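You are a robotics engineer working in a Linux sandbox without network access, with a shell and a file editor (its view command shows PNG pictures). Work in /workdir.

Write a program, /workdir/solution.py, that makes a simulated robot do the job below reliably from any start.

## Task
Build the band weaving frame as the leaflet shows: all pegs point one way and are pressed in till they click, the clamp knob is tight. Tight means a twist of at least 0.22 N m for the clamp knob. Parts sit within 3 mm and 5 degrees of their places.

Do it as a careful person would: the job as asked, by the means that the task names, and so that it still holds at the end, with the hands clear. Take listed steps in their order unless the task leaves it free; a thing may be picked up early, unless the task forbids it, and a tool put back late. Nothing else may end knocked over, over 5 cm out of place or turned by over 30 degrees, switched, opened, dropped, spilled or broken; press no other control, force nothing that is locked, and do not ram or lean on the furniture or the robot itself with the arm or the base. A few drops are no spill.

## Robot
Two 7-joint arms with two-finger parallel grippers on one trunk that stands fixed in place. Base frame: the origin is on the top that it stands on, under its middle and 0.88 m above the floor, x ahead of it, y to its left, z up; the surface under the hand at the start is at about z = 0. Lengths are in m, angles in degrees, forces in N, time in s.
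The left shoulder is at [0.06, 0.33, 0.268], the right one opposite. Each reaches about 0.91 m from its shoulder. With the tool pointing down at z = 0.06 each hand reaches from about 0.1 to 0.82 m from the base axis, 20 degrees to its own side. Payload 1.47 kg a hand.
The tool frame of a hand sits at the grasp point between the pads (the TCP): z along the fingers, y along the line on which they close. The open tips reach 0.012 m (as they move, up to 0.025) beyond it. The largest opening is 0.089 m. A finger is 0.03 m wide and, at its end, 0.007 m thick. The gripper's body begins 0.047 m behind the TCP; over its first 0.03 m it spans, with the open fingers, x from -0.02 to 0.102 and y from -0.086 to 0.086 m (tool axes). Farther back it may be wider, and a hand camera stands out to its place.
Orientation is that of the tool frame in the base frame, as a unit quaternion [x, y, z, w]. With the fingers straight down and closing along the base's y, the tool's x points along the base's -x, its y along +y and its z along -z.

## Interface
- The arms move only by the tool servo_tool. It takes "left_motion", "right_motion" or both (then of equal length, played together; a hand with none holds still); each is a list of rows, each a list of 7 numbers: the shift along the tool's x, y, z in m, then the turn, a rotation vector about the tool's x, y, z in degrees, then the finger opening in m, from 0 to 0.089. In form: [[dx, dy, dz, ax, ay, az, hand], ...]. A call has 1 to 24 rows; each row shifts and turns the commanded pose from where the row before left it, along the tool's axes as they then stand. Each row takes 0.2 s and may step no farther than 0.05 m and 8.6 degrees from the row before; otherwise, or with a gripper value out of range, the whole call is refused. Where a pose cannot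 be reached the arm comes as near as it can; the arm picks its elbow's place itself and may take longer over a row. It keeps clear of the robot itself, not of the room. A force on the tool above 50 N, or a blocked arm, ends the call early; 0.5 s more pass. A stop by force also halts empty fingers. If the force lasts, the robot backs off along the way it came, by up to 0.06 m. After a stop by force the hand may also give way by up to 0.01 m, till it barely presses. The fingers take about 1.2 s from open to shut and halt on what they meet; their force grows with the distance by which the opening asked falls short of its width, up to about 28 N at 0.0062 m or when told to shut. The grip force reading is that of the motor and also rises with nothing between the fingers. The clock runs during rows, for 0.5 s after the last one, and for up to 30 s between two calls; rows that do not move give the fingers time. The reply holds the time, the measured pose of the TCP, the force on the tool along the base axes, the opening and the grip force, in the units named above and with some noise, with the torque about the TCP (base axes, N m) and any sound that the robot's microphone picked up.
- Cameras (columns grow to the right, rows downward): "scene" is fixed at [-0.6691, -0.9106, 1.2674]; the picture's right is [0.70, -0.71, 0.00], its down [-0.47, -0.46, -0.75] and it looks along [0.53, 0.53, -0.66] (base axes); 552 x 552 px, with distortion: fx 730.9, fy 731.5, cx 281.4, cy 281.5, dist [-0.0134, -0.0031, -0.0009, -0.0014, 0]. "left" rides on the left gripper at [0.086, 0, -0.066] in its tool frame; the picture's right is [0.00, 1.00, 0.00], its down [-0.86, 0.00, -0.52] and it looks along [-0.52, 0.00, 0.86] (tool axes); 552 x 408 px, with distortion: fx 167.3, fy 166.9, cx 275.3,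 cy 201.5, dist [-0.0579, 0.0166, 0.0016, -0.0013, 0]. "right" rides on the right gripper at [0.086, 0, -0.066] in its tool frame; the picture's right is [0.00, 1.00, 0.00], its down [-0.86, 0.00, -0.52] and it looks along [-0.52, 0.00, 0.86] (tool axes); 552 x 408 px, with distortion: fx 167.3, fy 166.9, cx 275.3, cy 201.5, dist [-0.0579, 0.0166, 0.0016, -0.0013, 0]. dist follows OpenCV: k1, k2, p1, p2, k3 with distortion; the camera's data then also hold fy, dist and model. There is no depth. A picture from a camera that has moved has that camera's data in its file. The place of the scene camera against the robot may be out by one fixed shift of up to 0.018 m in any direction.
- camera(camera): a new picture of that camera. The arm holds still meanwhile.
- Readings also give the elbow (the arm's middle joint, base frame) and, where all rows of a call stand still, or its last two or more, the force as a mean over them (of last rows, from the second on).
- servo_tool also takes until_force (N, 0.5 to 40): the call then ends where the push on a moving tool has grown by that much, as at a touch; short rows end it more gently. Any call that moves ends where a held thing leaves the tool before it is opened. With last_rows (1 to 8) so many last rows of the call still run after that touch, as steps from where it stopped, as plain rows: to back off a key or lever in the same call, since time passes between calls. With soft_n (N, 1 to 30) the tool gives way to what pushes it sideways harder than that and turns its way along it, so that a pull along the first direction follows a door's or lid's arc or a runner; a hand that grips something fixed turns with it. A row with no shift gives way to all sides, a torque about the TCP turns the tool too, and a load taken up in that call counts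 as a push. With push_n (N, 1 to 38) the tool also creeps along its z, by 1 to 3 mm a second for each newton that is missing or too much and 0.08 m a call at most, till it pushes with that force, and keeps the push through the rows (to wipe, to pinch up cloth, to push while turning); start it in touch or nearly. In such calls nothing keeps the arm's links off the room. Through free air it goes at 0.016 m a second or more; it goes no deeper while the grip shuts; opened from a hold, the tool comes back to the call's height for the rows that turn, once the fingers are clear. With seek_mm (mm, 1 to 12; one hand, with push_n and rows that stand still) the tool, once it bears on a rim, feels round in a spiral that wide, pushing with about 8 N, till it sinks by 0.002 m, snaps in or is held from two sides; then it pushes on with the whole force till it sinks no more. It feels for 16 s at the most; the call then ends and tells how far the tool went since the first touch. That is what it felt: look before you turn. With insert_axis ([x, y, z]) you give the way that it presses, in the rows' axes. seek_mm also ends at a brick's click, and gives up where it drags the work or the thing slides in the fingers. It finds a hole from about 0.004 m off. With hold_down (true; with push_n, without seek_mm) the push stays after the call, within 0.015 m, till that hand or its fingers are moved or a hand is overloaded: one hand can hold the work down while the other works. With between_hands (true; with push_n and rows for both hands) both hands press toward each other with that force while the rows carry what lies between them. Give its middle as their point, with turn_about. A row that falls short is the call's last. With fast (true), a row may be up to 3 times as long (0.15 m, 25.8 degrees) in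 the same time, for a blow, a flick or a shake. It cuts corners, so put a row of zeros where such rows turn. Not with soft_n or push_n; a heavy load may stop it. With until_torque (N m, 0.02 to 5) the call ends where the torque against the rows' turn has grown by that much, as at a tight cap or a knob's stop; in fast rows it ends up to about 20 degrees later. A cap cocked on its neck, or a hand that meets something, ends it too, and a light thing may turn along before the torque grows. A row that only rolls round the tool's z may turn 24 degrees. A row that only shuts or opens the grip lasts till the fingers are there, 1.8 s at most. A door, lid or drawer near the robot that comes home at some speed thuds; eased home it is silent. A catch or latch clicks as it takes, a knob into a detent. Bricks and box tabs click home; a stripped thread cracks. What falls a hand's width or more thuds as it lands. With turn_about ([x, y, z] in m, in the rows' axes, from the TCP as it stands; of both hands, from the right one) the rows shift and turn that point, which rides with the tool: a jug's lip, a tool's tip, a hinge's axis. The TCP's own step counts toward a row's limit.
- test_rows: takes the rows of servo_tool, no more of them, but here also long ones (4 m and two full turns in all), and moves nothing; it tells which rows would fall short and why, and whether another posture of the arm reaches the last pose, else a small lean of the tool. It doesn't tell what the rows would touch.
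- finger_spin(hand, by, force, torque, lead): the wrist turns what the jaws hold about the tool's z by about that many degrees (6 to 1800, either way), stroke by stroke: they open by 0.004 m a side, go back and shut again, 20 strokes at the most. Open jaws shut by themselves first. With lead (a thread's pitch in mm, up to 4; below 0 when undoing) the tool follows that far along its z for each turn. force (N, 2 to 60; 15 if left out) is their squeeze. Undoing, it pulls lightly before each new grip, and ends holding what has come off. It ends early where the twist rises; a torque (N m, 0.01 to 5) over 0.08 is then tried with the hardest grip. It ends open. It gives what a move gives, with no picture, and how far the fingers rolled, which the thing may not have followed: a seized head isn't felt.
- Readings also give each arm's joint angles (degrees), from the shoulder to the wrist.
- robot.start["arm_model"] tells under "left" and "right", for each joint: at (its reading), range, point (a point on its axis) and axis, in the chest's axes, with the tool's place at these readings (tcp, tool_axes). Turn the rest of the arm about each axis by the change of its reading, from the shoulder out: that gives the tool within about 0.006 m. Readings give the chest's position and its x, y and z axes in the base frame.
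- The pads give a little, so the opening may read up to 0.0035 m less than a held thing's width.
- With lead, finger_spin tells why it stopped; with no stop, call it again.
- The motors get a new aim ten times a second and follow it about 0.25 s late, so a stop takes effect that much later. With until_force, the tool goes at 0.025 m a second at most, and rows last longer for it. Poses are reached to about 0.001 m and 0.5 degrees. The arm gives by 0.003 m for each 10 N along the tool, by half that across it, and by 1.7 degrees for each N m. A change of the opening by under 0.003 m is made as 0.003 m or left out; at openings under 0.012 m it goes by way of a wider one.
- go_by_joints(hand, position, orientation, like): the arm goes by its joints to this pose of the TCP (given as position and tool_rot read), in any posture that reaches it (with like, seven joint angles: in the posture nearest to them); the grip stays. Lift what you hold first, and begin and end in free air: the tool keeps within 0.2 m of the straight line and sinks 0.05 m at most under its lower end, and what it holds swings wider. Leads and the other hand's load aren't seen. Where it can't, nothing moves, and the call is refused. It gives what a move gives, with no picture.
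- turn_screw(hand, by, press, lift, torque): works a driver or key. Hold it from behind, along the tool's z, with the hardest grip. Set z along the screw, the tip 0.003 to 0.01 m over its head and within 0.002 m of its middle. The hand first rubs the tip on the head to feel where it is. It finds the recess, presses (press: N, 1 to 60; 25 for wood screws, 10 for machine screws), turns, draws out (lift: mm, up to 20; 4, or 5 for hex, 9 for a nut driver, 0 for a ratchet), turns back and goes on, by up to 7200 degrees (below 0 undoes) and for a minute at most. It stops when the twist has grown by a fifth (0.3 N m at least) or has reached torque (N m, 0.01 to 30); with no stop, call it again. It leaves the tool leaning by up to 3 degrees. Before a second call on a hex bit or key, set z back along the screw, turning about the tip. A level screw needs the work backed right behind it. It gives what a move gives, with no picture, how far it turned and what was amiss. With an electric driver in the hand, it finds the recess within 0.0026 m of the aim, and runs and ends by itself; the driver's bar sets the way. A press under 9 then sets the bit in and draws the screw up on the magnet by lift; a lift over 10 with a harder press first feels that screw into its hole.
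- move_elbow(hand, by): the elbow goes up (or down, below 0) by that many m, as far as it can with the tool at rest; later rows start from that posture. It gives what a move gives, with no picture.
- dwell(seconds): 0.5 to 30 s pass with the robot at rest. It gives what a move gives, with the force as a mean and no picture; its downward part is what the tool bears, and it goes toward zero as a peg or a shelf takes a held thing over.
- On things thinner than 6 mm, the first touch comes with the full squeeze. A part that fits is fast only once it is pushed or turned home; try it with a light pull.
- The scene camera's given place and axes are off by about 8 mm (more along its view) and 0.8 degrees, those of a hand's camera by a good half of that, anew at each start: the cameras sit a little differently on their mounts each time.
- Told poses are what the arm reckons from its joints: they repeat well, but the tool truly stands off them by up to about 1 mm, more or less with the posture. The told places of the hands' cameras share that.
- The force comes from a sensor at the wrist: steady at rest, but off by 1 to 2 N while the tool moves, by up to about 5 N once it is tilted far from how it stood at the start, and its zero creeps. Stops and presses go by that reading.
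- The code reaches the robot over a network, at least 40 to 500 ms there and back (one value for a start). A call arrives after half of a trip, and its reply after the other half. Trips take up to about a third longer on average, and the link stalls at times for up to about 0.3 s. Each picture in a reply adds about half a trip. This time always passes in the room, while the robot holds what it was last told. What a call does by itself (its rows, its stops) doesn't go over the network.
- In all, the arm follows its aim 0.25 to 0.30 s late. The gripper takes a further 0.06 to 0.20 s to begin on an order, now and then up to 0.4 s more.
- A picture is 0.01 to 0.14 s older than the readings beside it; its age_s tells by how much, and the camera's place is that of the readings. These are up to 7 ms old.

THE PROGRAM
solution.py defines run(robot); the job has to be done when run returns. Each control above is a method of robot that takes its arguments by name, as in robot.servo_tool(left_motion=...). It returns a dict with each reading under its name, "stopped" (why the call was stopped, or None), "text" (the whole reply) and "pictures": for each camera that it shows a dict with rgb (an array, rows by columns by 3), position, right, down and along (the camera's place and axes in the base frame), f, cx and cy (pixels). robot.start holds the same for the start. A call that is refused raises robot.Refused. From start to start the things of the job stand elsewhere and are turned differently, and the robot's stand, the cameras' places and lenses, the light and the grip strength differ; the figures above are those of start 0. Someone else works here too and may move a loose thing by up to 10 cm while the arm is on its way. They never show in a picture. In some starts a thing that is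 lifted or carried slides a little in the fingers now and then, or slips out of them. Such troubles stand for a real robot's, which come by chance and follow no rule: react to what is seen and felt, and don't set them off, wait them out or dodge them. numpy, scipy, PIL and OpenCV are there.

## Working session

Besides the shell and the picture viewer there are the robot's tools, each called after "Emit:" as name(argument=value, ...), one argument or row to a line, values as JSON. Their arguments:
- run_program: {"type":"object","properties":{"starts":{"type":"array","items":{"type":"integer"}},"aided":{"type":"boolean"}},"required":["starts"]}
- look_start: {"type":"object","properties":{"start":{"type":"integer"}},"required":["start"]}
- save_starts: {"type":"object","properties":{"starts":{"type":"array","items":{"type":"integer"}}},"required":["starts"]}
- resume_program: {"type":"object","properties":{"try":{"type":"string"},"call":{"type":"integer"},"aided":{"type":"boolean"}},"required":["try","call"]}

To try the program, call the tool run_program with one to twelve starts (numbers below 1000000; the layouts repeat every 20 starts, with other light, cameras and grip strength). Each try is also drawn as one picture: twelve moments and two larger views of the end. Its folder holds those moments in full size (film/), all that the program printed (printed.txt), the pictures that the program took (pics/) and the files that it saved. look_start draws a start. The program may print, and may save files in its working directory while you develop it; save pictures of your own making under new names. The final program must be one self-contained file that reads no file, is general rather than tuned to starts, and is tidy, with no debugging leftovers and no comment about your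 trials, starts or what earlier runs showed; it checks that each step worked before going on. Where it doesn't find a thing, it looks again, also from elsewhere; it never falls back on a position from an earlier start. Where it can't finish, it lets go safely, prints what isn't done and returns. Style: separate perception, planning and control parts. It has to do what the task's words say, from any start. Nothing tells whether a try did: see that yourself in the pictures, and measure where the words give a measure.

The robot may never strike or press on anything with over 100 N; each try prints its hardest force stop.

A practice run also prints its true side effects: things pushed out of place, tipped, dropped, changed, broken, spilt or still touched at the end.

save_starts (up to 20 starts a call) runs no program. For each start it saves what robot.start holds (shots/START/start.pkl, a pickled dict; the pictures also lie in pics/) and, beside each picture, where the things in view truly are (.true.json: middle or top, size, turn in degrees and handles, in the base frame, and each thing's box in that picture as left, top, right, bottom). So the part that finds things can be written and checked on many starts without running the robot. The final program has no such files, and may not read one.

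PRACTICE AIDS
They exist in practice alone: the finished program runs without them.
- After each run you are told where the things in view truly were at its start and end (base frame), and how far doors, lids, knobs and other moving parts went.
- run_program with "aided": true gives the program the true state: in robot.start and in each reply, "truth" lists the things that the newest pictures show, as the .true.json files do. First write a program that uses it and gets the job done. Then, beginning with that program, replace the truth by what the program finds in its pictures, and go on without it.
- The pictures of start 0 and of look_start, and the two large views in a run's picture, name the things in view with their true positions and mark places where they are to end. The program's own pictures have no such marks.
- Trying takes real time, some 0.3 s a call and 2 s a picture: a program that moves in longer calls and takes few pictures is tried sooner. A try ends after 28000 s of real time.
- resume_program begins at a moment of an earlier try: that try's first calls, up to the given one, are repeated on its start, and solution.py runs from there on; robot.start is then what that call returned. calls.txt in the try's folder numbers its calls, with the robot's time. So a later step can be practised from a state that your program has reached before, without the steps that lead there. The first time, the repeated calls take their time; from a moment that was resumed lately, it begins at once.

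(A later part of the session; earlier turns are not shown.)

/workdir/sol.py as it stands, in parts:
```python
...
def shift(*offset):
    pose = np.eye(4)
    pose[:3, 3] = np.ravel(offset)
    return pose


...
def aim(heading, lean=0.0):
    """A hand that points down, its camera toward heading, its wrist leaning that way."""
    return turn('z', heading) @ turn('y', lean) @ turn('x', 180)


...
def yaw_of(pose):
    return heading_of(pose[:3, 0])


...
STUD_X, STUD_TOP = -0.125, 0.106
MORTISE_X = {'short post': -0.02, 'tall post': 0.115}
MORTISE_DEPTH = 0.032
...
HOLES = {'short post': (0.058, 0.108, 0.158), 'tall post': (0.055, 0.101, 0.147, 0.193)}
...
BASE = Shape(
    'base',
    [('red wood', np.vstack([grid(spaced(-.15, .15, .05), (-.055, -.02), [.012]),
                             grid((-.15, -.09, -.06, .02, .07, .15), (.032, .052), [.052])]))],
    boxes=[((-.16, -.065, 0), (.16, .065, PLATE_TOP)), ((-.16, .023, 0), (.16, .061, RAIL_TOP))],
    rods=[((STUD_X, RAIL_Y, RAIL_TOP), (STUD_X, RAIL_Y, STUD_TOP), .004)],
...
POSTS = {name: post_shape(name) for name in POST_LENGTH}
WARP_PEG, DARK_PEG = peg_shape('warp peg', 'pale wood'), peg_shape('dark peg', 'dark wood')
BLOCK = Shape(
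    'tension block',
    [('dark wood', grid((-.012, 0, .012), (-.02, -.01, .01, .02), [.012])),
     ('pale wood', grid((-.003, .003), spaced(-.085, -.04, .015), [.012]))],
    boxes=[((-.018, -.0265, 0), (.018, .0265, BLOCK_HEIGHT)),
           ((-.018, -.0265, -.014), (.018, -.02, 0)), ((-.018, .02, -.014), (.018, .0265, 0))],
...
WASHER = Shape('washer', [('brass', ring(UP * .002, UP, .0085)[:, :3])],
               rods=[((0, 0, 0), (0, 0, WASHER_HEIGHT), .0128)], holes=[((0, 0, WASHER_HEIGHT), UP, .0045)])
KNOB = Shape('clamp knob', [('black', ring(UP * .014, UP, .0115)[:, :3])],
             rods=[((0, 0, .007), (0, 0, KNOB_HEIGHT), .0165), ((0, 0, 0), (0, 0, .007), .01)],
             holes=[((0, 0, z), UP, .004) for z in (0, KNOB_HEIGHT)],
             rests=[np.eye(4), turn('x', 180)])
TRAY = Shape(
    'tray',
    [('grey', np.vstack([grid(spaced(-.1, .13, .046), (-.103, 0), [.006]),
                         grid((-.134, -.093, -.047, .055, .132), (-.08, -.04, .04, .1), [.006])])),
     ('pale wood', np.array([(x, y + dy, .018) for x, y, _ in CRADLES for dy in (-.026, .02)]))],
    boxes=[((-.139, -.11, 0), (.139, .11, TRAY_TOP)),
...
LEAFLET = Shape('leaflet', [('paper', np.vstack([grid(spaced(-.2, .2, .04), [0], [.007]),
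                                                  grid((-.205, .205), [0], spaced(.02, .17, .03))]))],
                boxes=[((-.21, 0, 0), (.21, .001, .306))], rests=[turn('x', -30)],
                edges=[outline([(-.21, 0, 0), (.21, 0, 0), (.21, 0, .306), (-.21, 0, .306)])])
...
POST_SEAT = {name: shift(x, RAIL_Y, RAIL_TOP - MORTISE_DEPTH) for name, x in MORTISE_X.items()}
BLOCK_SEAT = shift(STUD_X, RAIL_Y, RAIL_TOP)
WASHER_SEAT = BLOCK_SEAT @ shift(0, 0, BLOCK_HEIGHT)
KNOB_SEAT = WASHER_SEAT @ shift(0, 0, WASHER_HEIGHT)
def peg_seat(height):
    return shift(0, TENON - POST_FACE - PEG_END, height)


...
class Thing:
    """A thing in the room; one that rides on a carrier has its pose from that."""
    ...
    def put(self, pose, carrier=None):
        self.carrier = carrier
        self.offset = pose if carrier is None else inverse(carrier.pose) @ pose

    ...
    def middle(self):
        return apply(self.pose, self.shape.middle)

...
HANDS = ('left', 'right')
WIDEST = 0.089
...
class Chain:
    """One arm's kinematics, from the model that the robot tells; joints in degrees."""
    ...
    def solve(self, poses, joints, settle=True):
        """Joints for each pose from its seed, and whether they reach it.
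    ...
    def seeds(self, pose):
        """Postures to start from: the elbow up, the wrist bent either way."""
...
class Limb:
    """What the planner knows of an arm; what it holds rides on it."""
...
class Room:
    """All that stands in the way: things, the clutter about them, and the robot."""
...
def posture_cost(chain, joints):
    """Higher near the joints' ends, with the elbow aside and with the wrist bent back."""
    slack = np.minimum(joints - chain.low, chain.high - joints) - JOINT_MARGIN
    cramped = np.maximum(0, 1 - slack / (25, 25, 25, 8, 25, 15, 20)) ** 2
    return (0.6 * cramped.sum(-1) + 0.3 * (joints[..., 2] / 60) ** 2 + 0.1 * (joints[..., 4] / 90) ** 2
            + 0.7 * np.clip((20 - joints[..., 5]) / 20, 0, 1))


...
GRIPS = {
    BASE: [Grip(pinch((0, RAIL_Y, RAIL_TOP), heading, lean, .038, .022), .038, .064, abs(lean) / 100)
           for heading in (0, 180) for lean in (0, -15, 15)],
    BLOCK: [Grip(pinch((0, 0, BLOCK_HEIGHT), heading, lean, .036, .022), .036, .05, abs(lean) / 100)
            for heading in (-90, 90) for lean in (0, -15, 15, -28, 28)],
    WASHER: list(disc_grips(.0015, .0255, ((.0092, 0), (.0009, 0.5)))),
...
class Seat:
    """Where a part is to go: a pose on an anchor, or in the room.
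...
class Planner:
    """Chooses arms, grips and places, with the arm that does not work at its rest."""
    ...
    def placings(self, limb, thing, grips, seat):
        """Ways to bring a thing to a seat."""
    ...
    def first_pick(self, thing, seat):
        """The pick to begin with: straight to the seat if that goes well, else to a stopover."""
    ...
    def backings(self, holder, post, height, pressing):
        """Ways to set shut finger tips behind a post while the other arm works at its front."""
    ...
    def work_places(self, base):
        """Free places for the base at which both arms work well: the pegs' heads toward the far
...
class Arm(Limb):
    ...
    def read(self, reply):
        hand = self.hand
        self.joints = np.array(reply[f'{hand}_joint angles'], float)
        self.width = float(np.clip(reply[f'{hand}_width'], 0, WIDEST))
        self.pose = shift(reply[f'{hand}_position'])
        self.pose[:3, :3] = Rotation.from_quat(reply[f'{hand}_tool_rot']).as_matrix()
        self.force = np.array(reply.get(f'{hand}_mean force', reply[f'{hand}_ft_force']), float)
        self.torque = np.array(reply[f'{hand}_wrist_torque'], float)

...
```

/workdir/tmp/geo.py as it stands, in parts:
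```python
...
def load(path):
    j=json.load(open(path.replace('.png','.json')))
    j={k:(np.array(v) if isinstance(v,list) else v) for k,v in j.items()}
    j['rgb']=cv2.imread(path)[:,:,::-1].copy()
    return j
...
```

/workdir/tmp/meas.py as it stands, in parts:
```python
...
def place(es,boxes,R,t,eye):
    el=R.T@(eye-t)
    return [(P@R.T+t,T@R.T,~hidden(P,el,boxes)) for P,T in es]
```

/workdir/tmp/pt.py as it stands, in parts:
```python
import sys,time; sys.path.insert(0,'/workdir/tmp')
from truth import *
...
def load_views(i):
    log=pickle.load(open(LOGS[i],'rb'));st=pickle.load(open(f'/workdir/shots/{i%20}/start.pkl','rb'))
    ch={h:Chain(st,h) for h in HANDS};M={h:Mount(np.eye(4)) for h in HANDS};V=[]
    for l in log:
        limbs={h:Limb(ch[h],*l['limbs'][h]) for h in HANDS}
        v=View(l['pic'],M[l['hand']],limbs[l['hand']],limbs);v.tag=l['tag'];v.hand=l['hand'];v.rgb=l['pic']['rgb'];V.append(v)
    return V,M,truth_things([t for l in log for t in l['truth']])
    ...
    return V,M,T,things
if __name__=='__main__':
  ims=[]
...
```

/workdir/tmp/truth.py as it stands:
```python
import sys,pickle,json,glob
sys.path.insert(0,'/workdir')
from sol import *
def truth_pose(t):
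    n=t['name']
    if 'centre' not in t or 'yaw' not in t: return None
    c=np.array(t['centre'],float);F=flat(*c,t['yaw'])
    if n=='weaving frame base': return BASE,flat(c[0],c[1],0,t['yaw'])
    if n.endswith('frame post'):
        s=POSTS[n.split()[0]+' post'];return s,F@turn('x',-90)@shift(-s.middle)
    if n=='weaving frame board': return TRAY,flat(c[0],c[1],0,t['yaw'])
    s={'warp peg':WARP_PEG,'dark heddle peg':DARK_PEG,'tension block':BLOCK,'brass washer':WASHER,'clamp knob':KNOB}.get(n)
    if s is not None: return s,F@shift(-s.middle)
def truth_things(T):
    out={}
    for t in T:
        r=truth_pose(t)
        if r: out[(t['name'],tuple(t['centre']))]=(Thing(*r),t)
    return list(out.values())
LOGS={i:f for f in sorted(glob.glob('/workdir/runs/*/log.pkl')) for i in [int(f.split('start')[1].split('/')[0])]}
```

```bash
cd /workdir/tmp; cat > plan.py <<'EOF'
import sys,time; sys.path.insert(0,'/workdir/tmp')
from truth import *
np.set_printoptions(precision=3,suppress=True,linewidth=200)
SH={s.name:s for s in [BASE,*POSTS.values(),WARP_PEG,DARK_PEG,BLOCK,WASHER,KNOB,TRAY,LEAFLET]}
def scene(i):
    H,things=pickle.load(open(f'/workdir/tmp/scene{i}.pkl','rb'));st=pickle.load(open(f'/workdir/shots/{i%20}/start.pkl','rb'))
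    limbs={}
    for h in HANDS:
        ch=Chain(st,h);limbs[h]=Limb(ch,np.array(st[h+'_joint angles'],float),WIDEST,ch.pose(st[h+'_joint angles']))
    room=Room(limbs);room.clutter.heights=H
    room.things=[Thing(SH[n],p) for n,p in things]
    if i==17:
        lf=room.things[0];room.clutter.heights[(room.clutter.points[:,:,0,0]<0.62)&(room.clutter.points[:,:,0,0]>.4)&(abs(room.clutter.points[:,:,0,1]-.045)<.23)]=0;lf.put(shift(0,.1,0)@lf.pose)
    P=Planner(room)
    for h,l in limbs.items():
        s=1 if h=='left' else -1
        pose=shift(0.2,s*0.6,0.38)@aim(s*30)
        q,ok=l.chain.solve(np.array([pose]*15),l.chain.seeds(pose));c=posture_cost(l.chain,q)+10*~ok
        P.rests[l]=Limb(l.chain,q[c.argmin()],WIDEST,pose);l.joints=q[c.argmin()];l.pose=pose
    return room,P,limbs
def desc(c):
    t=c.poses[-1];return f'{c.limb.hand} cost {c.cost:.2f} z{t[:3,2].round(2)} q{c.joints[-1].round().astype(int)}'
def gi(th,c): return GRIPS[th.shape].index(c.grip) if c.grip in GRIPS[th.shape] else -1
def bring(P,th,seat):
    for k in range(3):
        t0=time.time()
        try: pick,place=P.first_pick(th,seat)
        except Trouble as e: print('  TROUBLE',e,round(time.time()-t0,1));break
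        pl=P.placings(pick.limb,th,[pick.grip],place)[0]
        print(f'  {th.shape.name} g{gi(th,pick)} pick {desc(pick)} -> {"seat" if place is seat else place.pose[:3,3]} {desc(pl)} {time.time()-t0:.1f}s')
        if place is seat: th.put(seat.pose,seat.anchor);return pl
        th.put(place.pose)
    th.put(seat.pose,seat.anchor)
if __name__=='__main__':
  for i in map(int,sys.argv[1:]):
    print('==',i);room,P,limbs=scene(i)
    by=lambda s:[t for t in room.things if t.shape is s]
    base=by(BASE)[0];t0=time.time();W=P.work_places(base)
    print('base',base.pose[:2,3],round(yaw_of(base.pose)),'->',[(w.pose[:2,3],round(yaw_of(w.pose)),round(w.cost,2)) for w in W[:2]],round(time.time()-t0,1))
    bring(P,base,W[0])
    posts={n:by(s)[0] for n,s in POSTS.items()}
    for n,p in posts.items(): bring(P,p,Seat(POST_SEAT[n],base,entry=.032))
    for n,p in posts.items():
        for k,h in enumerate(HOLES[n]):
            sh=DARK_PEG if (n,k)==('short post',1) else WARP_PEG
            free=[t for t in by(sh) if t.carrier is None]
            free.sort(key=lambda t:-t.middle[0])
            pl=bring(P,free[0],Seat(peg_seat(h),p,(0,-1,0),.014))
            if pl:
                t0=time.time();o=[l for l in limbs.values() if l is not pl.limb][0]
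                b=P.backings(o,p,h,Limb(pl.limb.chain,pl.joints[-1],.016,pl.poses[-1]))
                print('      back',len(b),desc(b[0]) if b else None,round(time.time()-t0,1))
    bring(P,by(BLOCK)[0],Seat(BLOCK_SEAT,base,entry=.0445))
    bring(P,by(WASHER)[0],Seat(WASHER_SEAT,base,entry=.0205,short=.0095))
    bring(P,by(KNOB)[0],Seat(KNOB_SEAT,base,entry=.0175,short=.0065))
EOF
time python3 plan.py 0 1
```

```text
== 0
base [ 0.266 -0.122] 118 -> [(array([ 0.31, -0.13]), 95, np.float64(1.95)), (array([ 0.3 , -0.13]), 95, np.float64(2.15))] 1.2
  base g1 pick left cost 0.99 z[-0.12  0.23 -0.97] q[105  38 -42 101  28  68 169] -> seat left cost 2.42 z[-0.02  0.26 -0.97] q[ 68  31  -1 101  -5  63 165] 10.9s
  short post g6 pick right cost 2.04 z[ 0. -0. -1.] q[  95  -22  -81  162  132  -30 -125] -> [ 0.18 -0.02  0.01] right cost 7.15 z[-0.  0. -1.] q[ 120  -32  -74  169  -59   36 -169] 2.2s
  short post g1 pick right cost 2.29 z[ 0.    0.82 -0.57] q[  75  -80 -107  170  115  -32  130] -> seat right cost 2.83 z[-0.57 -0.05 -0.82] q[  27   24    0  106 -167  -83 -163] 4.9s
  tall post g4 pick right cost 1.75 z[-0.42  0.07 -0.91] q[-118   46   91  155  -51   72 -149] -> seat right cost 0.33 z[-0.9  -0.08 -0.42] q[ 36  33  -1  99  29 108  23] 0.7s
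  warp peg g1 pick left cost 1.63 z[-0.  0. -1.] q[109 -41 -89 155 117 -47  74] -> seat left cost 0.17 z[ 0. -0. -1.] q[ 59  26  -1 105   1  50  62] 2.1s
      back 8 right cost 2.56 z[-0.04  0.5  -0.87] q[111 -38 -67 168 124 -14   1] 0.7
  dark peg g19 pick left cost 2.02 z[ 0.   -0.21 -0.98] q[  85  -33  -68  166  139  -30 -123] -> seat left cost 0.29 z[-0.02  0.21 -0.98] q[  64   27    0   91   -4   73 -109] 2.9s
      back 1 right cost 2.97 z[-0.08  0.96 -0.26] q[ -75   60   43  162 -141  -28 -169] 0.9
  warp peg g10 pick right cost 0.20 z[ 0. -0. -1.] q[67 52 -3 72  2 56 64] -> seat right cost 0.81 z[-0.02  0.21 -0.98] q[  42  -35  -14  155    4   55 -156] 4.6s
      back 2 left cost 2.56 z[ 0.45 -0.21 -0.87] q[  70   28   22  105  126  -48 -169] 1.2
  warp peg g2 pick right cost 0.10 z[ 0.14  0.   -0.99] q[  71   38   -2   97  -10   42 -103] -> seat right cost 0.67 z[-0.12 -0.22 -0.97] q[ 49  14   0 121  -3  60  47] 2.2s
      back 19 left cost 0.83 z[ 0.71  0.5  -0.5 ] q[ 90  27   1 119 -45  83 -27] 0.7
  warp peg g2 pick right cost 0.30 z[ 0.14 -0.21 -0.97] q[  71   38   -1   95  -13   56 -103] -> seat right cost 0.84 z[-0.1  -0.41 -0.9 ] q[ 53  17   0 108 -10  78  54] 2.2s
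      back 28 left cost 0.75 z[ 0.41  0.88 -0.26] q[ 85  36   1 106 -30 109 -18] 0.9
  warp peg g21 pick right cost 0.83 z[-0.34  0.2  -0.92] q[68 49  2 78 27 53 50] -> [0.34  0.321 0.025] right cost 1.48 z[-0.34  0.2  -0.92] q[60 64 -1 51 26 68 46] 7.8s
  warp peg g2 pick right cost 0.40 z[ 0.14  0.21 -0.97] q[  71   47    0   86   -6   34 -103] -> seat right cost 0.87 z[-0.1  -0.41 -0.9 ] q[ 53  14   0 104 -10  85  53] 2.8s
      back 21 left cost 0.83 z[ 0.41  0.88 -0.26] q[ 86  30   0 106 -31 113 -21] 1.0
  warp peg g14 pick right cost 0.33 z[-0.42 -0.   -0.91] q[66 43 -1 87 26 63 51] -> seat right cost 0.86 z[ 0.39  0.4  -0.83] q[  61  -38   -9  162  -24   23 -108] 4.3s
      back 1 left cost 1.44 z[ 0.55 -0.79 -0.26] q[  60  -42   10  171 -155   25 -103] 1.1
  TROUBLE no hand can bring the tension block to its place 8.4
  washer g0 pick left cost 0.93 z[ 0. -0. -1.] q[ 76 -29 -43 177 -40  31 102] -> seat left cost 0.00 z[ 0. -0. -1.] q[ 70  37   0  84   0  59 105] 3.3s
  clamp knob g4 pick left cost 1.01 z[-0.37 -0.21 -0.91] q[ 101  -12  -61  162   23   34 -129] -> seat left cost 0.01 z[-0.35 -0.24 -0.91] q[  61   34    0   89   30   57 -100] 3.2s
== 1
base [ 0.28  -0.025] 82 -> [(array([ 0.31, -0.02]), 100, np.float64(0.98)), (array([ 0.3 , -0.02]), 95, np.float64(1.23))] 0.9
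  base g0 pick left cost 1.19 z[ 0. -0. -1.] q[ 158  -88  -83  137  -84   93 -162] -> seat left cost 1.93 z[ 0.  0. -1.] q[ 157  -73  -88  133  -77   80 -150] 9.7s
  short post g8 pick left cost 0.31 z[-0.42 -0.05 -0.91] q[66 42  0 91 28 58 56] -> [ 0.135 -0.062  0.01 ] left cost 4.51 z[-0.21  0.37 -0.91] q[73 39  0 94  5 71 10] 1.9s
  short post g2 pick right cost 1.13 z[-0.44  0.76 -0.47] q[  90  -45 -116  163   -1   47 -134] -> seat right cost 2.32 z[-0.46 -0.08 -0.88] q[  42   31    0   91 -166  -83 -153] 6.7s
  tall post g4 pick right cost 1.42 z[-0.42 -0.07 -0.91] q[ -91   33   89  154  -39   62 -153] -> seat right cost 0.11 z[-0.89 -0.16 -0.42] q[ 46  47  -1  75  35 114  32] 0.6s
  warp peg g5 pick right cost 0.26 z[ 0.21  0.   -0.98] q[  70   50    0   77  -14   50 -102] -> seat right cost 0.86 z[-0.14 -0.43 -0.89] q[ 53  16   0 118  -9  72  51] 1.8s
      back 19 left cost 0.82 z[ 0.3   0.81 -0.5 ] q[ 81  37   0 103 -25  96 -18] 0.8
  dark peg g21 pick right cost 0.76 z[-0.35  0.19 -0.92] q[72 63 -1 53 27 63 55] -> [0.329 0.289 0.024] right cost 1.31 z[-0.34 -0.01 -0.94] q[60 70 -1 36 18 84 55] 7.7s
  dark peg g2 pick right cost 0.43 z[ 0.14  0.   -0.99] q[  72   47    1   80  -11   50 -102] -> seat right cost 0.87 z[-0.07 -0.42 -0.9 ] q[ 51  15   0 111 -12  77  49] 2.9s
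      back 26 left cost 0.88 z[ 0.3   0.81 -0.5 ] q[ 81  32   0 103 -25 101 -20] 0.9
  warp peg g21 pick right cost 0.71 z[-0.35  0.19 -0.92] q[61 68 -1 43 26 71 48] -> seat right cost 0.90 z[ 0.27  0.44 -0.86] q[  56  -37  -10  165    0   21 -140] 3.8s
      back 0 None 1.0
  warp peg g4 pick left cost 1.64 z[-0.21 -0.   -0.98] q[-114   38   91  152  -52   57 -157] -> [0.329 0.335 0.024] left cost 2.26 z[-0.2  -0.21 -0.96] q[  70  -28  -85  157  -27   44 -169] 8.0s
  warp peg g1 pick right cost 0.30 z[-0.  0. -1.] q[  71   61    0   54    0   64 -110] -> seat right cost 0.40 z[ 0.07 -0.4  -0.91] q[ 64  32   0  94 -14  74  60] 2.0s
      back 1 left cost 3.25 z[ 0.15 -0.85 -0.5 ] q[115 -19 -71 174 150  40 169] 0.6
  warp peg g2 pick right cost 0.76 z[ 0.14  0.21 -0.97] q[ 68  59   9  64 -16  45 -98] -> seat right cost 0.40 z[-0.07 -0.42 -0.9 ] q[62 34  0 83 -8 87 55] 1.9s
      back 7 left cost 1.04 z[ 0.3   0.81 -0.5 ] q[  80   18    0  120  -26   97 -109] 0.8
  warp peg g21 pick right cost 0.72 z[-0.34 -0.01 -0.94] q[70 64  1 48 18 76 64] -> [0.328 0.381 0.024] right cost 1.39 z[-0.35  0.38 -0.86] q[61 69 -1 46 35 60 39] 9.3s
  warp peg g1 pick right cost 0.39 z[-0.    0.21 -0.98] q[  70   61    4   58    1   49 -110] -> seat right cost 0.59 z[ 0.07 -0.4  -0.91] q[ 64  27   0  87 -14  86  58] 2.6s
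      back 14 left cost 1.16 z[ 0.47 -0.17 -0.87] q[ 72 -54  -1 172 -33  47  71] 0.8
  warp peg g12 pick left cost 2.08 z[-0.21 -0.   -0.98] q[-132  -54   88  157 -122  -56   84] -> seat left cost 0.86 z[ 0.27 -0.36 -0.89] q[  55  -53  -13  166  -11   40 -116] 3.1s
      back 3 right cost 1.71 z[ 0.33  0.91 -0.26] q[ 114  -42  -55  163 -169   32 -132] 1.0
  tension block g7 pick right cost 0.15 z[-0.26 -0.   -0.97] q[58 47  0 76 14 66 50] -> seat right cost 0.74 z[ 0.25  0.04 -0.97] q[  45  -31   -7  174  -26   25 -128] 0.7s
  washer g1 pick left cost 0.99 z[-0.13  0.22 -0.97] q[ 71 -45 -55 177 -50  62   7] -> seat left cost 0.05 z[-0.17  0.2  -0.97] q[63 31  0 92  4 72 11] 2.7s
  clamp knob g4 pick right cost 0.20 z[-0.36 -0.22 -0.91] q[  69   45    0   82   16   73 -149] -> seat right cost 0.26 z[-0.07  0.42 -0.91] q[ 54 -38 -36 168   5  38 -81] 2.8s
real	2m26.260s
user	2m25.390s
sys	0m0.460s
```

```bash
cd /workdir; for r in 008 009 010 011 012; do echo == $r; head -c 2500 runs/${r}_start1/printed.txt; done; tail -60 runs/011_start1/solution.py
```

```text
== 008
 j [ 0.343 -0.126  0.125] [38.0, 5.0, -8.0, 128.0, 10.0, 72.0, 139.0] dev 1.6 None 1.5
 j [ 0.324 -0.243  0.087] [60.0, 21.0, -46.0, 127.0, 14.0, 84.0, 144.0] dev 1.6 None 1.5
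 j [ 0.323 -0.323  0.15 ] [83.0, 36.0, -85.0, 127.0, 18.0, 96.0, 149.0] dev 0.9 None 1.6
right -> [ 0.2829 -0.3235  0.0705] err [ 0.1 -0.6 -0. ] 0.41 stop None [81.8, 40.1, -77.3, 137.8, 25.9, 84.3, 146.9] F [1.6, -1.7, -0.2] w 0.0595
right -> [ 0.2829 -0.3235  0.0305] err [-0.3  0.2 -0.1] 0.26 stop None [75.9, 43.8, -68.8, 137.8, 30.7, 79.4, 145.4] F [1.7, -1.7, -0.4] w 0.0595
right still {} [ 0.2825 -0.3233  0.0304] F [1.7, -1.7, 0.0] M [0.18, 0.2, -0.18] w 0.036 []
right -> [ 0.3125 -0.3233  0.1504] err [0.4 0.5 0.7] 0.0 stop None [85.8, 36.3, -87.7, 128.8, 18.4, 96.3, 148.7] F [1.5, -1.5, -1.4] w 0.036
 j [ 0.35 -0.25  0.3 ] [88.0, 30.0, -91.0, 103.0, 15.0, 122.0, 158.0] dev 0.5 None 1.4
 j [ 0.457 -0.098  0.231] [71.0, 17.0, -64.0, 109.0, 46.0, 89.0, 138.0] dev 0.9 None 1.5
 j [ 0.548 -0.005  0.329] [54.0, 4.0, -36.0, 115.0, 77.0, 57.0, 117.0] dev 1.0 None 1.4
 j [ 0.569 -0.029  0.42 ] [37.0, -10.0, -9.0, 122.0, 107.0, 24.0, 97.0] dev 0.6 None 1.6
 j [ 0.485 -0.082  0.402] [20.0, -23.0, 19.0, 128.0, 138.0, -9.0, 77.0] dev 3.3 None 1.7
 j [ 0.323 -0.134  0.296] [3.0, -37.0, 46.0, 134.0, 168.0, -42.0, 57.0] dev 2.6 None 1.4
right -> [ 0.3226 -0.1345  0.1841] err [-0.1  0.1  0.4] 0.14 stop None [-3.9, -31.5, 68.6, 148.5, 153.6, -26.5, 88.9] F [-0.1, 0.5, -0.5] w 0.036
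right -> [ 0.3226 -0.1345  0.1261] err [ 0.7  0.7 17.4] 0.12 stop stopped in row 5 (right hand): the force on the tool changed by as much as was asked; the commanded pose now lies on the row's line, as far along as the tool got [-15.2, -34.8, 82.8, 150.7, 155.7, -19.0, 93.4] F [0.0, 0.4, 1.1] w 0.036
depth 0.03262401577138083 ["stopped in row 5 (right hand): the force on the tool changed by as much as was asked; the commanded pose now lies on the row's line, as far along as the tool got"]
right still {} [ 0.3229 -0.134   0.1434] F [1.1, 1.9, 0.2] M [0.06, -0.15, -0.04] w 0.036 []
right still {'push_n': 20, 'seek_mm': 4, 'insert_axis': [0.7092967989377489, -0.0026156033648626607, 0.7049051068304871]} [ 0.3221 -0.1339  0.1417] F [-4.2, -3.3, 8.3] M [-0.14, -0.1, -0.21] w 0.036 ['the right tool went since the first touch: [-0.0005, -0.0001, -0.002]']
depth 0.03442401577138082
right still {} [ 0.3209 -0.1339  0.1414] F [-0.4, 0.4, 0.3] M [-0.02, -0.06, -0.04] w 0.0695 []
right -> [ 0.2852 -0.1331  0.1764] err [ 2.8  2.8 -== 009
[ 0.2888 -0.1301  0.374 ] [ 26.5 -30.8  33.9 124.8 154.7 -59.5  69. ]
 j [ 0.25 -0.25  0.42] [36.0, -50.0, 13.0, 129.0, 157.0, -69.0, 50.0] dev 0.2 None 1.2
 j [ 0.411 -0.211  0.593] [34.0, -45.0, 9.0, 127.0, 117.0, -29.0, 43.0] dev 0.9 None 1.5
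 j [ 0.428 -0.09   0.67 ] [32.0, -40.0, 4.0, 124.0, 77.0, 10.0, 36.0] dev 0.9 None 1.6
 j [ 0.399 -0.045  0.533] [29.0, -35.0, -0.0, 122.0, 37.0, 50.0, 30.0] dev 0.8 None 1.5
 j [ 0.36 -0.22  0.38] [27.0, -30.0, -5.0, 119.0, -2.0, 90.0, 23.0] dev 0.2 None 1.6
{'name': 'weaving frame base', 'centre': [0.298, -0.021, 0.053], 'size': [0.32, 0.13, 0.106], 'yaw': -91.0, 'tilt': 0, 'foot_top_z': [0.0, 0.106]}
{'name': 'tall frame post', 'centre': [0.339, -0.136, 0.137], 'size': [0.036, 0.215, 0.02], 'yaw': -91.0, 'tilt': 90, 'foot_top_z': [0.029, 0.244]}
 j [0.304 0.386 0.278] [-9.0, -47.0, -3.0, 147.0, -2.0, 80.0, 25.0] dev 0.3 None 8.9
 j [0.306 0.394 0.256] [-13.0, -46.0, -1.0, 150.0, -1.0, 76.0, 58.0] dev 0.5 None 1.4
 j [0.305 0.404 0.233] [-18.0, -45.0, 1.0, 153.0, 1.0, 72.0, 90.0] dev 1.1 None 1.4
 j [0.303 0.415 0.21 ] [-23.0, -44.0, 3.0, 156.0, 3.0, 68.0, 123.0] dev 0.5 None 1.5
 j [0.297 0.426 0.188] [-28.0, -43.0, 6.0, 159.0, 4.0, 64.0, 155.0] dev 1.2 None 1.3
left -> [0.2972 0.4262 0.0775] err [-0.3  0.6  0.7] 0.12 stop None [-29.7, -27.5, 9.3, 170.3, 7.0, 37.0, 153.9] F [0.0, -0.3, 0.3] w 0.0315
left -> [0.2972 0.4262 0.0375] err [ 0.4 -0.3 -0.2] 0.23 stop None [-30.3, -16.6, 10.6, 172.0, 7.1, 24.3, 154.3] F [0.0, 0.0, 0.6] w 0.0315
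left still {} [0.2976 0.4259 0.0372] F [-0.3, -0.1, 0.8] M [0.01, -0.03, -0.03] w 0.026 []
left -> [0.2976 0.4259 0.2372] err [  0.1   0.6 -35.6] 0.16 stop stopped in row 5 (left hand): the held thing left the tool; the commanded pose is now the measured one [-29.7, -44.2, 6.8, 157.7, 5.1, 66.1, 154.2] F [0.0, 0.0, -0.1] w 0.0
 j [0.32  0.393 0.213] [-21.0, -42.0, 7.0, 154.0, 5.0, 67.0, 127.0] dev 1.0 None 1.4
 j [0.338 0.355 0.225] [-13.0, -39.0, 7.0, 151.0, 4.0, 68.0, 99.0] dev 0.7 None 1.3
 j [0.35  0.313 0.236] [-4.0, -37.0, 6.0, 148.0, 4.0, 69.0, 72.0] dev 0.8 None 1.4
 j [0.356 0.269 0.246] [4.0, -35.0, 6.0, 145.0, 4.0, 70.0, 44.0] dev 0.4 None 1.3
 j [0.356 0.222 0.257] [13.0, -32.0, 6.0, 141.0, 4.0, 71.0, 17.0] dev 0.2 None 1.3
 j [0.347 0.175 0.266] [21.0, -30.0, 6.0, 138.0, 3.0, 71.0, -11.0] dev 1.4 None 1.3
 j [0.332 0.128 0.275] [29.0, -27.0, 6.0, 135.0, 3.0, 72.0, -38.0] dev 0.9 None 1.3
 j [0.309 0.082 0.284] [38.0, -25.0, 6.0, 132.0, 3.0, 73.0, -66.0] dev 1.7 None == 010
[ 0.2888 -0.1301  0.374 ] [ 26.5 -30.8  33.9 124.8 154.7 -59.5  69. ]
 j [ 0.25 -0.25  0.42] [36.0, -50.0, 13.0, 129.0, 157.0, -69.0, 50.0] dev 0.3 None 1.2
 j [ 0.41  -0.211  0.594] [34.0, -46.0, 9.0, 127.0, 117.0, -29.0, 43.0] dev 0.9 None 1.5
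 j [ 0.427 -0.089  0.669] [31.0, -40.0, 4.0, 125.0, 77.0, 11.0, 36.0] dev 1.1 None 1.6
 j [ 0.399 -0.045  0.533] [29.0, -35.0, -0.0, 122.0, 37.0, 50.0, 30.0] dev 0.9 None 1.5
 j [ 0.36 -0.22  0.38] [27.0, -30.0, -5.0, 119.0, -2.0, 90.0, 23.0] dev 0.2 None 1.6
{'name': 'weaving frame base', 'centre': [0.298, -0.021, 0.053], 'size': [0.32, 0.13, 0.106], 'yaw': -91.0, 'tilt': 0, 'foot_top_z': [0.0, 0.106]}
{'name': 'tall frame post', 'centre': [0.339, -0.136, 0.137], 'size': [0.036, 0.215, 0.02], 'yaw': -91.0, 'tilt': 90, 'foot_top_z': [0.029, 0.244]}
 j [0.31  0.384 0.277] [-8.0, -47.0, -4.0, 147.0, -2.0, 78.0, 25.0] dev 0.4 None 8.9
 j [0.318 0.39  0.254] [-13.0, -47.0, -2.0, 151.0, 1.0, 72.0, 57.0] dev 0.6 None 1.4
 j [0.323 0.4   0.232] [-17.0, -46.0, 0.0, 155.0, 3.0, 66.0, 89.0] dev 1.2 None 1.4
 j [0.325 0.412 0.209] [-22.0, -46.0, 2.0, 159.0, 6.0, 59.0, 121.0] dev 1.2 None 1.4
 j [0.324 0.427 0.187] [-26.0, -46.0, 4.0, 164.0, 8.0, 53.0, 153.0] dev 1.6 None 1.4
left -> [0.3239 0.4267 0.0773] err [ 0.1  0.6 -0.1] 0.25 stop None [-25.3, -26.9, 6.0, 173.7, 14.5, 24.0, 148.5] F [-0.1, 0.2, 0.5] w 0.0315
left -> [0.3239 0.4267 0.0373] err [-0.4 -0.   0.2] 0.16 stop None [-20.9, -14.5, 3.5, 174.4, 19.4, 11.0, 144.6] F [0.1, -0.2, 0.5] w 0.0315
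left still {} [0.3235 0.4266 0.0375] F [-0.1, -0.2, 0.7] M [-0.01, 0.03, -0.01] w 0.0155 []
left -> [0.3235 0.4266 0.2375] err [ 0.2  0.4 -0.2] 0.0 stop None [-28.9, -48.5, 5.1, 156.5, 8.8, 62.9, 152.2] F [0.0, -0.1, 0.1] w 0.0155
 j [0.344 0.386 0.246] [-19.0, -46.0, 5.0, 154.0, 7.0, 64.0, 123.0] dev 0.3 None 1.7
 j [0.359 0.342 0.254] [-10.0, -43.0, 6.0, 151.0, 5.0, 64.0, 93.0] dev 0.6 None 1.3
 j [0.366 0.294 0.262] [-0.0, -40.0, 6.0, 148.0, 4.0, 65.0, 63.0] dev 0.2 None 1.4
 j [0.367 0.243 0.269] [9.0, -38.0, 6.0, 145.0, 2.0, 66.0, 34.0] dev 0.3 None 1.3
 j [0.359 0.192 0.276] [19.0, -35.0, 7.0, 142.0, 0.0, 67.0, 4.0] dev 0.4 None 1.4
 j [0.343 0.14  0.283] [29.0, -32.0, 7.0, 139.0, -1.0, 68.0, -25.0] dev 0.2 None 1.3
 j [0.317 0.09  0.289] [38.0, -29.0, 7.0, 136.0, -3.0, 68.0, -55.0] dev 1.2 None 1.4
 j [0.283 0.043 0.295] [48.0, -27.0, 7.0, 133.0, -5.0, 69.0, -84.0] dev 0.2 None 1.3
 j [0.24 0.   0.3 ] [57.0, -24.0, 8.0, 130.0, -6.0, 70.0, -114.0] dev 0.2 None 1.4
left -> == 011
left still {} [ 0.2914 -0.1363  0.0984] F [-12.3, 3.0, 1.5] M [0.02, 0.12, 0.13] w 0.0155 []
[-13.5, 3.2, 1.2] [-0.01, 0.08, 0.14] [ 0.292  -0.1363  0.0985] 0.0155 | [11.1, -3.0, -1.0] [ 0.3732 -0.1527  0.1081] []
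[-15.0, 4.1, 2.4] [0.01, -0.01, 0.2] [ 0.2918 -0.1363  0.0983] 0.0155 | [12.7, -2.6, -2.2] [ 0.373  -0.1527  0.1082] []
[-16.7, 4.5, 3.1] [0.02, -0.09, 0.24] [ 0.2921 -0.1366  0.0982] 0.0155 | [14.7, -1.3, -3.2] [ 0.373  -0.1531  0.1083] []
[-17.9, 4.1, 1.5] [-0.07, -0.14, 0.19] [ 0.2922 -0.1365  0.0984] 0.0155 | [16.0, -1.8, -4.0] [ 0.3731 -0.1531  0.1084] []
[-19.8, 4.9, 3.7] [-0.03, -0.17, 0.23] [ 0.2925 -0.1368  0.0983] 0.0155 | [18.3, -2.2, -4.6] [ 0.373  -0.1535  0.1086] []
[-20.9, 5.4, 3.9] [0.01, -0.27, 0.27] [ 0.2925 -0.137   0.0982] 0.0155 | [20.2, -1.4, -3.3] [ 0.3728 -0.1537  0.1087] []
[-18.7, 3.5, 2.4] [-0.14, -0.31, 0.16] [ 0.2947 -0.1374  0.0985] 0.0155 | [20.2, -3.3, -2.8] [ 0.372  -0.1541  0.109 ] ['heard: snap']
[-21.4, 4.7, 3.8] [0.0, -0.34, 0.24] [ 0.2944 -0.1377  0.0987] 0.0155 | [21.0, -3.2, -3.8] [ 0.3717 -0.1543  0.1091] []
[-22.7, 4.1, 3.7] [-0.03, -0.4, 0.24] [ 0.2944 -0.1376  0.0987] 0.0155 | [21.7, -2.4, -4.2] [ 0.3716 -0.1543  0.1091] []
[-24.7, 4.7, 3.8] [-0.01, -0.42, 0.24] [ 0.2939 -0.1377  0.0986] 0.0155 | [23.6, -3.0, -4.9] [ 0.3711 -0.1546  0.1093] []
[-27.2, 6.0, 5.2] [-0.02, -0.43, 0.3] [ 0.2938 -0.1378  0.0987] 0.0155 | [25.3, -3.6, -5.8] [ 0.371  -0.1548  0.1094] []
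[-27.2, 5.2, 4.9] [-0.01, -0.48, 0.25] [ 0.294  -0.1383  0.0989] 0.0155 | [26.2, -3.0, -6.3] [ 0.3707 -0.1556  0.1096] []
[-29.7, 6.0, 5.3] [-0.07, -0.51, 0.28] [ 0.2941 -0.1387  0.099 ] 0.0155 | [28.1, -4.9, -5.5] [ 0.3707 -0.156   0.1098] []
[-29.8, 5.6, 5.4] [-0.03, -0.53, 0.28] [ 0.2941 -0.1387  0.099 ] 0.0155 | [28.1, -4.8, -5.3] [ 0.3707 -0.156   0.1098] []
time_s: 185.9
left_position: [0.2941, -0.1387, 0.099]
left_tool_rot: [0.011, 0.996, 0.0, 0.091]
left_ft_force: [-29.8, 5.6, 5.4]
left_mean force: [-29.64, 5.7, 5.34]
left_wrist_torque: [-0.03, -0.53, 0.28]
left_width: 0.0155
left_grip_force: 27.9
left_joint angles: [55.2, 17.7, 11.6, 118.6, -19.8, 41.3, -100.6]
left_elbow: [0.13, 0.2108, 0.5309]
right_position: [0.3707, -0.156, 0.1098]
right_tool_rot: [0.82, -0.433, -0.325, -0.186]
right_ft_force: [28.1, -4.8, -5.3]
right_mean force: [28.12, -4.83, -5.5]
right_wrist_torque: [0.0, -0.32, -0.23]
right_width: 0.0
right_grip_force: 19.4
right_joint angles: [9.5, 4.5, -2.5, 138.4, 43.2, 67.0, 34.4]
right_elbow: [0.1349, -0.32, 0.556]
left jo== 012
 j [ 0.25 -0.3   0.42] [38.0, -57.0, 5.0, 132.0, 154.0, -71.0, 44.0] dev 0.3 None 1.5
 j [0.346 0.217 0.16 ] [-7.0, -31.0, 28.0, 154.0, 17.0, 55.0, 9.0] dev 0.4 None 2.9
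    {'name': 'weaving frame base', 'centre': [0.298, -0.021, 0.053], 'size': [0.32, 0.13, 0.106], 'yaw': -91.0, 'tilt': 0, 'foot_top_z': [0.0, 0.106]}
    {'name': 'tension block', 'centre': [0.314, 0.216, 0.031], 'size': [0.036, 0.116, 0.038], 'yaw': -89.0, 'tilt': 0, 'foot_top_z': [0.012, 0.05]}
    {'name': 'brass washer', 'centre': [0.2, 0.274, 0.019], 'size': [0.026, 0.026, 0.003], 'yaw': -89.0, 'tilt': 0, 'foot_top_z': [0.017, 0.02]}
    {'name': 'clamp knob', 'centre': [0.201, 0.204, 0.018], 'size': [0.034, 0.034, 0.02], 'yaw': -89.0, 'tilt': 0, 'foot_top_z': [0.008, 0.028]}
left -> [0.3458 0.2167 0.09  ] err [-0.1 -0.3  0.1] 0.37 stop None [-7.0, -19.9, 31.1, 159.9, 16.8, 38.3, 10.1] F [-0.2, -0.1, 0.6] w 0.06
left -> [0.3458 0.2167 0.052 ] err [ 0.2 -0.2 -0.5] 0.52 stop None [-9.7, -10.8, 34.0, 161.2, 12.6, 28.7, 14.0] F [-0.1, 0.2, 0.6] w 0.06
left still {} [0.346  0.2166 0.0517] F [-0.1, 0.4, 1.0] M [-0.01, -0.01, 0.0] w 0.036 []
left -> [0.3458 0.2167 0.18  ] err [ 0.1  0.  -0.1] 0.35 stop None [-6.5, -33.0, 26.7, 152.2, 16.5, 58.7, 8.7] F [-0.2, 0.1, 0.0] w 0.036
    {'name': 'weaving frame base', 'centre': [0.298, -0.021, 0.053], 'size': [0.32, 0.13, 0.106], 'yaw': -91.0, 'tilt': 0, 'foot_top_z': [0.0, 0.106]}
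    {'name': 'tension block', 'centre': [0.313, 0.216, 0.159], 'size': [0.036, 0.116, 0.038], 'yaw': -89.0, 'tilt': 1, 'foot_top_z': [0.139, 0.179]}
left -> [0.3422 0.1032 0.16  ] err [-0.7 -0.2  0.2] 0.33 stop None [-3.1, -20.8, 40.9, 144.7, 17.1, 52.3, 24.2] F [-0.1, 0.0, 0.2] w 0.036
    {'name': 'weaving frame base', 'centre': [0.298, -0.021, 0.053], 'size': [0.32, 0.13, 0.106], 'yaw': -91.0, 'tilt': 0, 'foot_top_z': [0.0, 0.106]}
    {'name': 'tension block', 'centre': [0.309, 0.104, 0.139], 'size': [0.036, 0.116, 0.038], 'yaw': -91.0, 'tilt': 1, 'foot_top_z': [0.12, 0.159]}
left -> [0.3422 0.1032 0.08  ] err [-0.8  0.5 51.1] 0.26 stop stopped in row 10 (left hand): the force on the tool changed by as much as was asked; the commanded pose now lies on the row's line, as far along as the tool got [-3.9, -16.9, 42.8, 147.2, 15.9, 46.3, 25.6] F [0.0, -0.1, 0.0] w 0.036
left still {} [0.3416 0.1036 0.131 ] F [0.5, -0.5, 0.1] M [0.05, 0.01, 0.0] w 0.036 []
    {'name': 'weaving frame base', 'centre': [0.298, -0.02, 0.053], 'size': [0.32, 0.13, 0.106], 'yaw': -91.0, 'tilt    def move(s,p,R=None,w=None,step=0.04,ang=7.5,hold=0,**kw):
        if R is None: R=s.R
        rows=s.rows(p,R,w,step,ang)
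        rows+=[[0,0,0,0,0,0,rows[-1][6]]]*hold
        for i in range(0,len(rows),24):
            s.last=s.r.servo_tool(**{s.h+'_motion':rows[i:i+24]},**kw)
            if s.last['stopped']: break
        if w is not None: s.w=w
        s.sync()
        print(s.h,'->',np.round(p,4),'err',np.round((s.p-p)*1e3,1),round(np.degrees(Rot.from_matrix(s.R.T@R).magnitude()),2),'stop',s.last['stopped'],s.last[s.h+'_joint angles'],'F',s.last[s.h+'_ft_force'],'w',s.last[s.h+'_width'])
        return s.last
    def pic(s):
        return s.r.camera(camera=s.h)
import pickle as _p
def T(R,p):
    M=np.eye(4);M[:3,:3]=R;M[:3,3]=p;return M
def extra(r): return [l for l in r['text'].split('\n') if not l.startswith(('left_','right_','chest','time','left joints','right joints'))]
def gbj(a,p,R,like=None):
    k=a.K;rng=np.random.default_rng(0)
    if like is None:
        q,ok=k.ik(np.array(p),R,rng.uniform(k.lim[:,0],k.lim[:,1],(300,7)),margin=np.radians(8))
        q=q[ok&(q[:,5]>0)]
        q=q[np.argmin(abs(q[:,0])*.5+abs(q[:,2])+abs(q[:,4])*.7+np.maximum(0,abs(q[:,6])-2.6)*3)]
    else:
        q,ok=k.ik(np.array(p),R,np.radians(like));q=q[0]
    q=np.degrees(q)
    a.last=a.r.go_by_joints(hand=a.h,position=list(map(float,p)),orientation=Rot.from_matrix(R).as_quat().tolist(),like=q.tolist());a.sync()
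    print('gbj',np.round(p,3),q.round().tolist(),'got',a.q.round().tolist(),'err',((a.p-p)*1e3).round(1),a.last['stopped'],extra(a.last))
def still(a,n=3,w=None,**kw):
    if w is not None: a.w=w
    a.last=a.r.servo_tool(**{a.h+'_motion':[[0,0,0,0,0,0,a.w]]*n},**kw);a.sync()
    print(a.h,'still',kw,a.p,'F',a.last[a.h+'_ft_force'],'M',a.last[a.h+'_wrist_torque'],'w',a.last[a.h+'_width'],extra(a.last))
def arms(robot):
    a=Arm(robot,'right'); b=Arm(robot,'left')
    st=_p.load(open('/workdir/shots/1/start.pkl','rb')) if 'arm_model' not in robot.start else robot.start
    a.K=Kin(st,'right');b.K=Kin(st,'left')
    return a,b
def jmove(a,q,p=None,R=None,step=40):
    q=np.array(q,float)
    if p is not None: q=np.degrees(a.K.ik(np.array(p),R,np.radians(q))[0][0])
    q0=a.q.copy();n=int(np.ceil(abs(q-q0).max()/step))
    for i in range(1,n+1):
        x=q0+(q-q0)*i/n;pp,RR,_,_=a.K.fk(np.radians(x))
        if i==n and p is not None: pp=[np.array(p)];RR=[R]
        t0=a.last['time_s']
        a.last=a.r.go_by_joints(hand=a.h,position=pp[0].tolist(),orientation=Rot.from_matrix(RR[0]).as_quat().tolist(),like=x.tolist());a.sync()
        print(' j',pp[0].round(3),x.round().tolist(),'dev',abs(a.q-x).max().round(1),a.last['stopped'],round(a.last['time_s']-t0,1))
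def run(robot):
    a,b=arms(robot)
    a.w=0;b.w=0
    still(b,3)
    a.last=b.last;a.sync()
    for i in range(14):
        r=robot.servo_tool(left_motion=[[*(b.R.T@[0.001,0,0]).tolist(),0,0,0,0]]+[[0]*7]*3,right_motion=[[*(a.R.T@[-0.001,0,0]).tolist(),0,0,0,0]]+[[0]*7]*3);a.last=b.last=r;a.sync();b.sync()
        print(r['left_ft_force'],r['left_wrist_torque'],b.p,r['left_width'],'|',r['right_ft_force'],a.p,extra(r))
        if abs(r['left_ft_force'][0])>36 or 'click' in r['text']: break
    print(r['text'])
    b.pic();r=a.pic()
    for t in r['truth']:
        if 'tall' in t['name'] or 'base' in t['name'] or 'peg' in t['name']: print(t)
```

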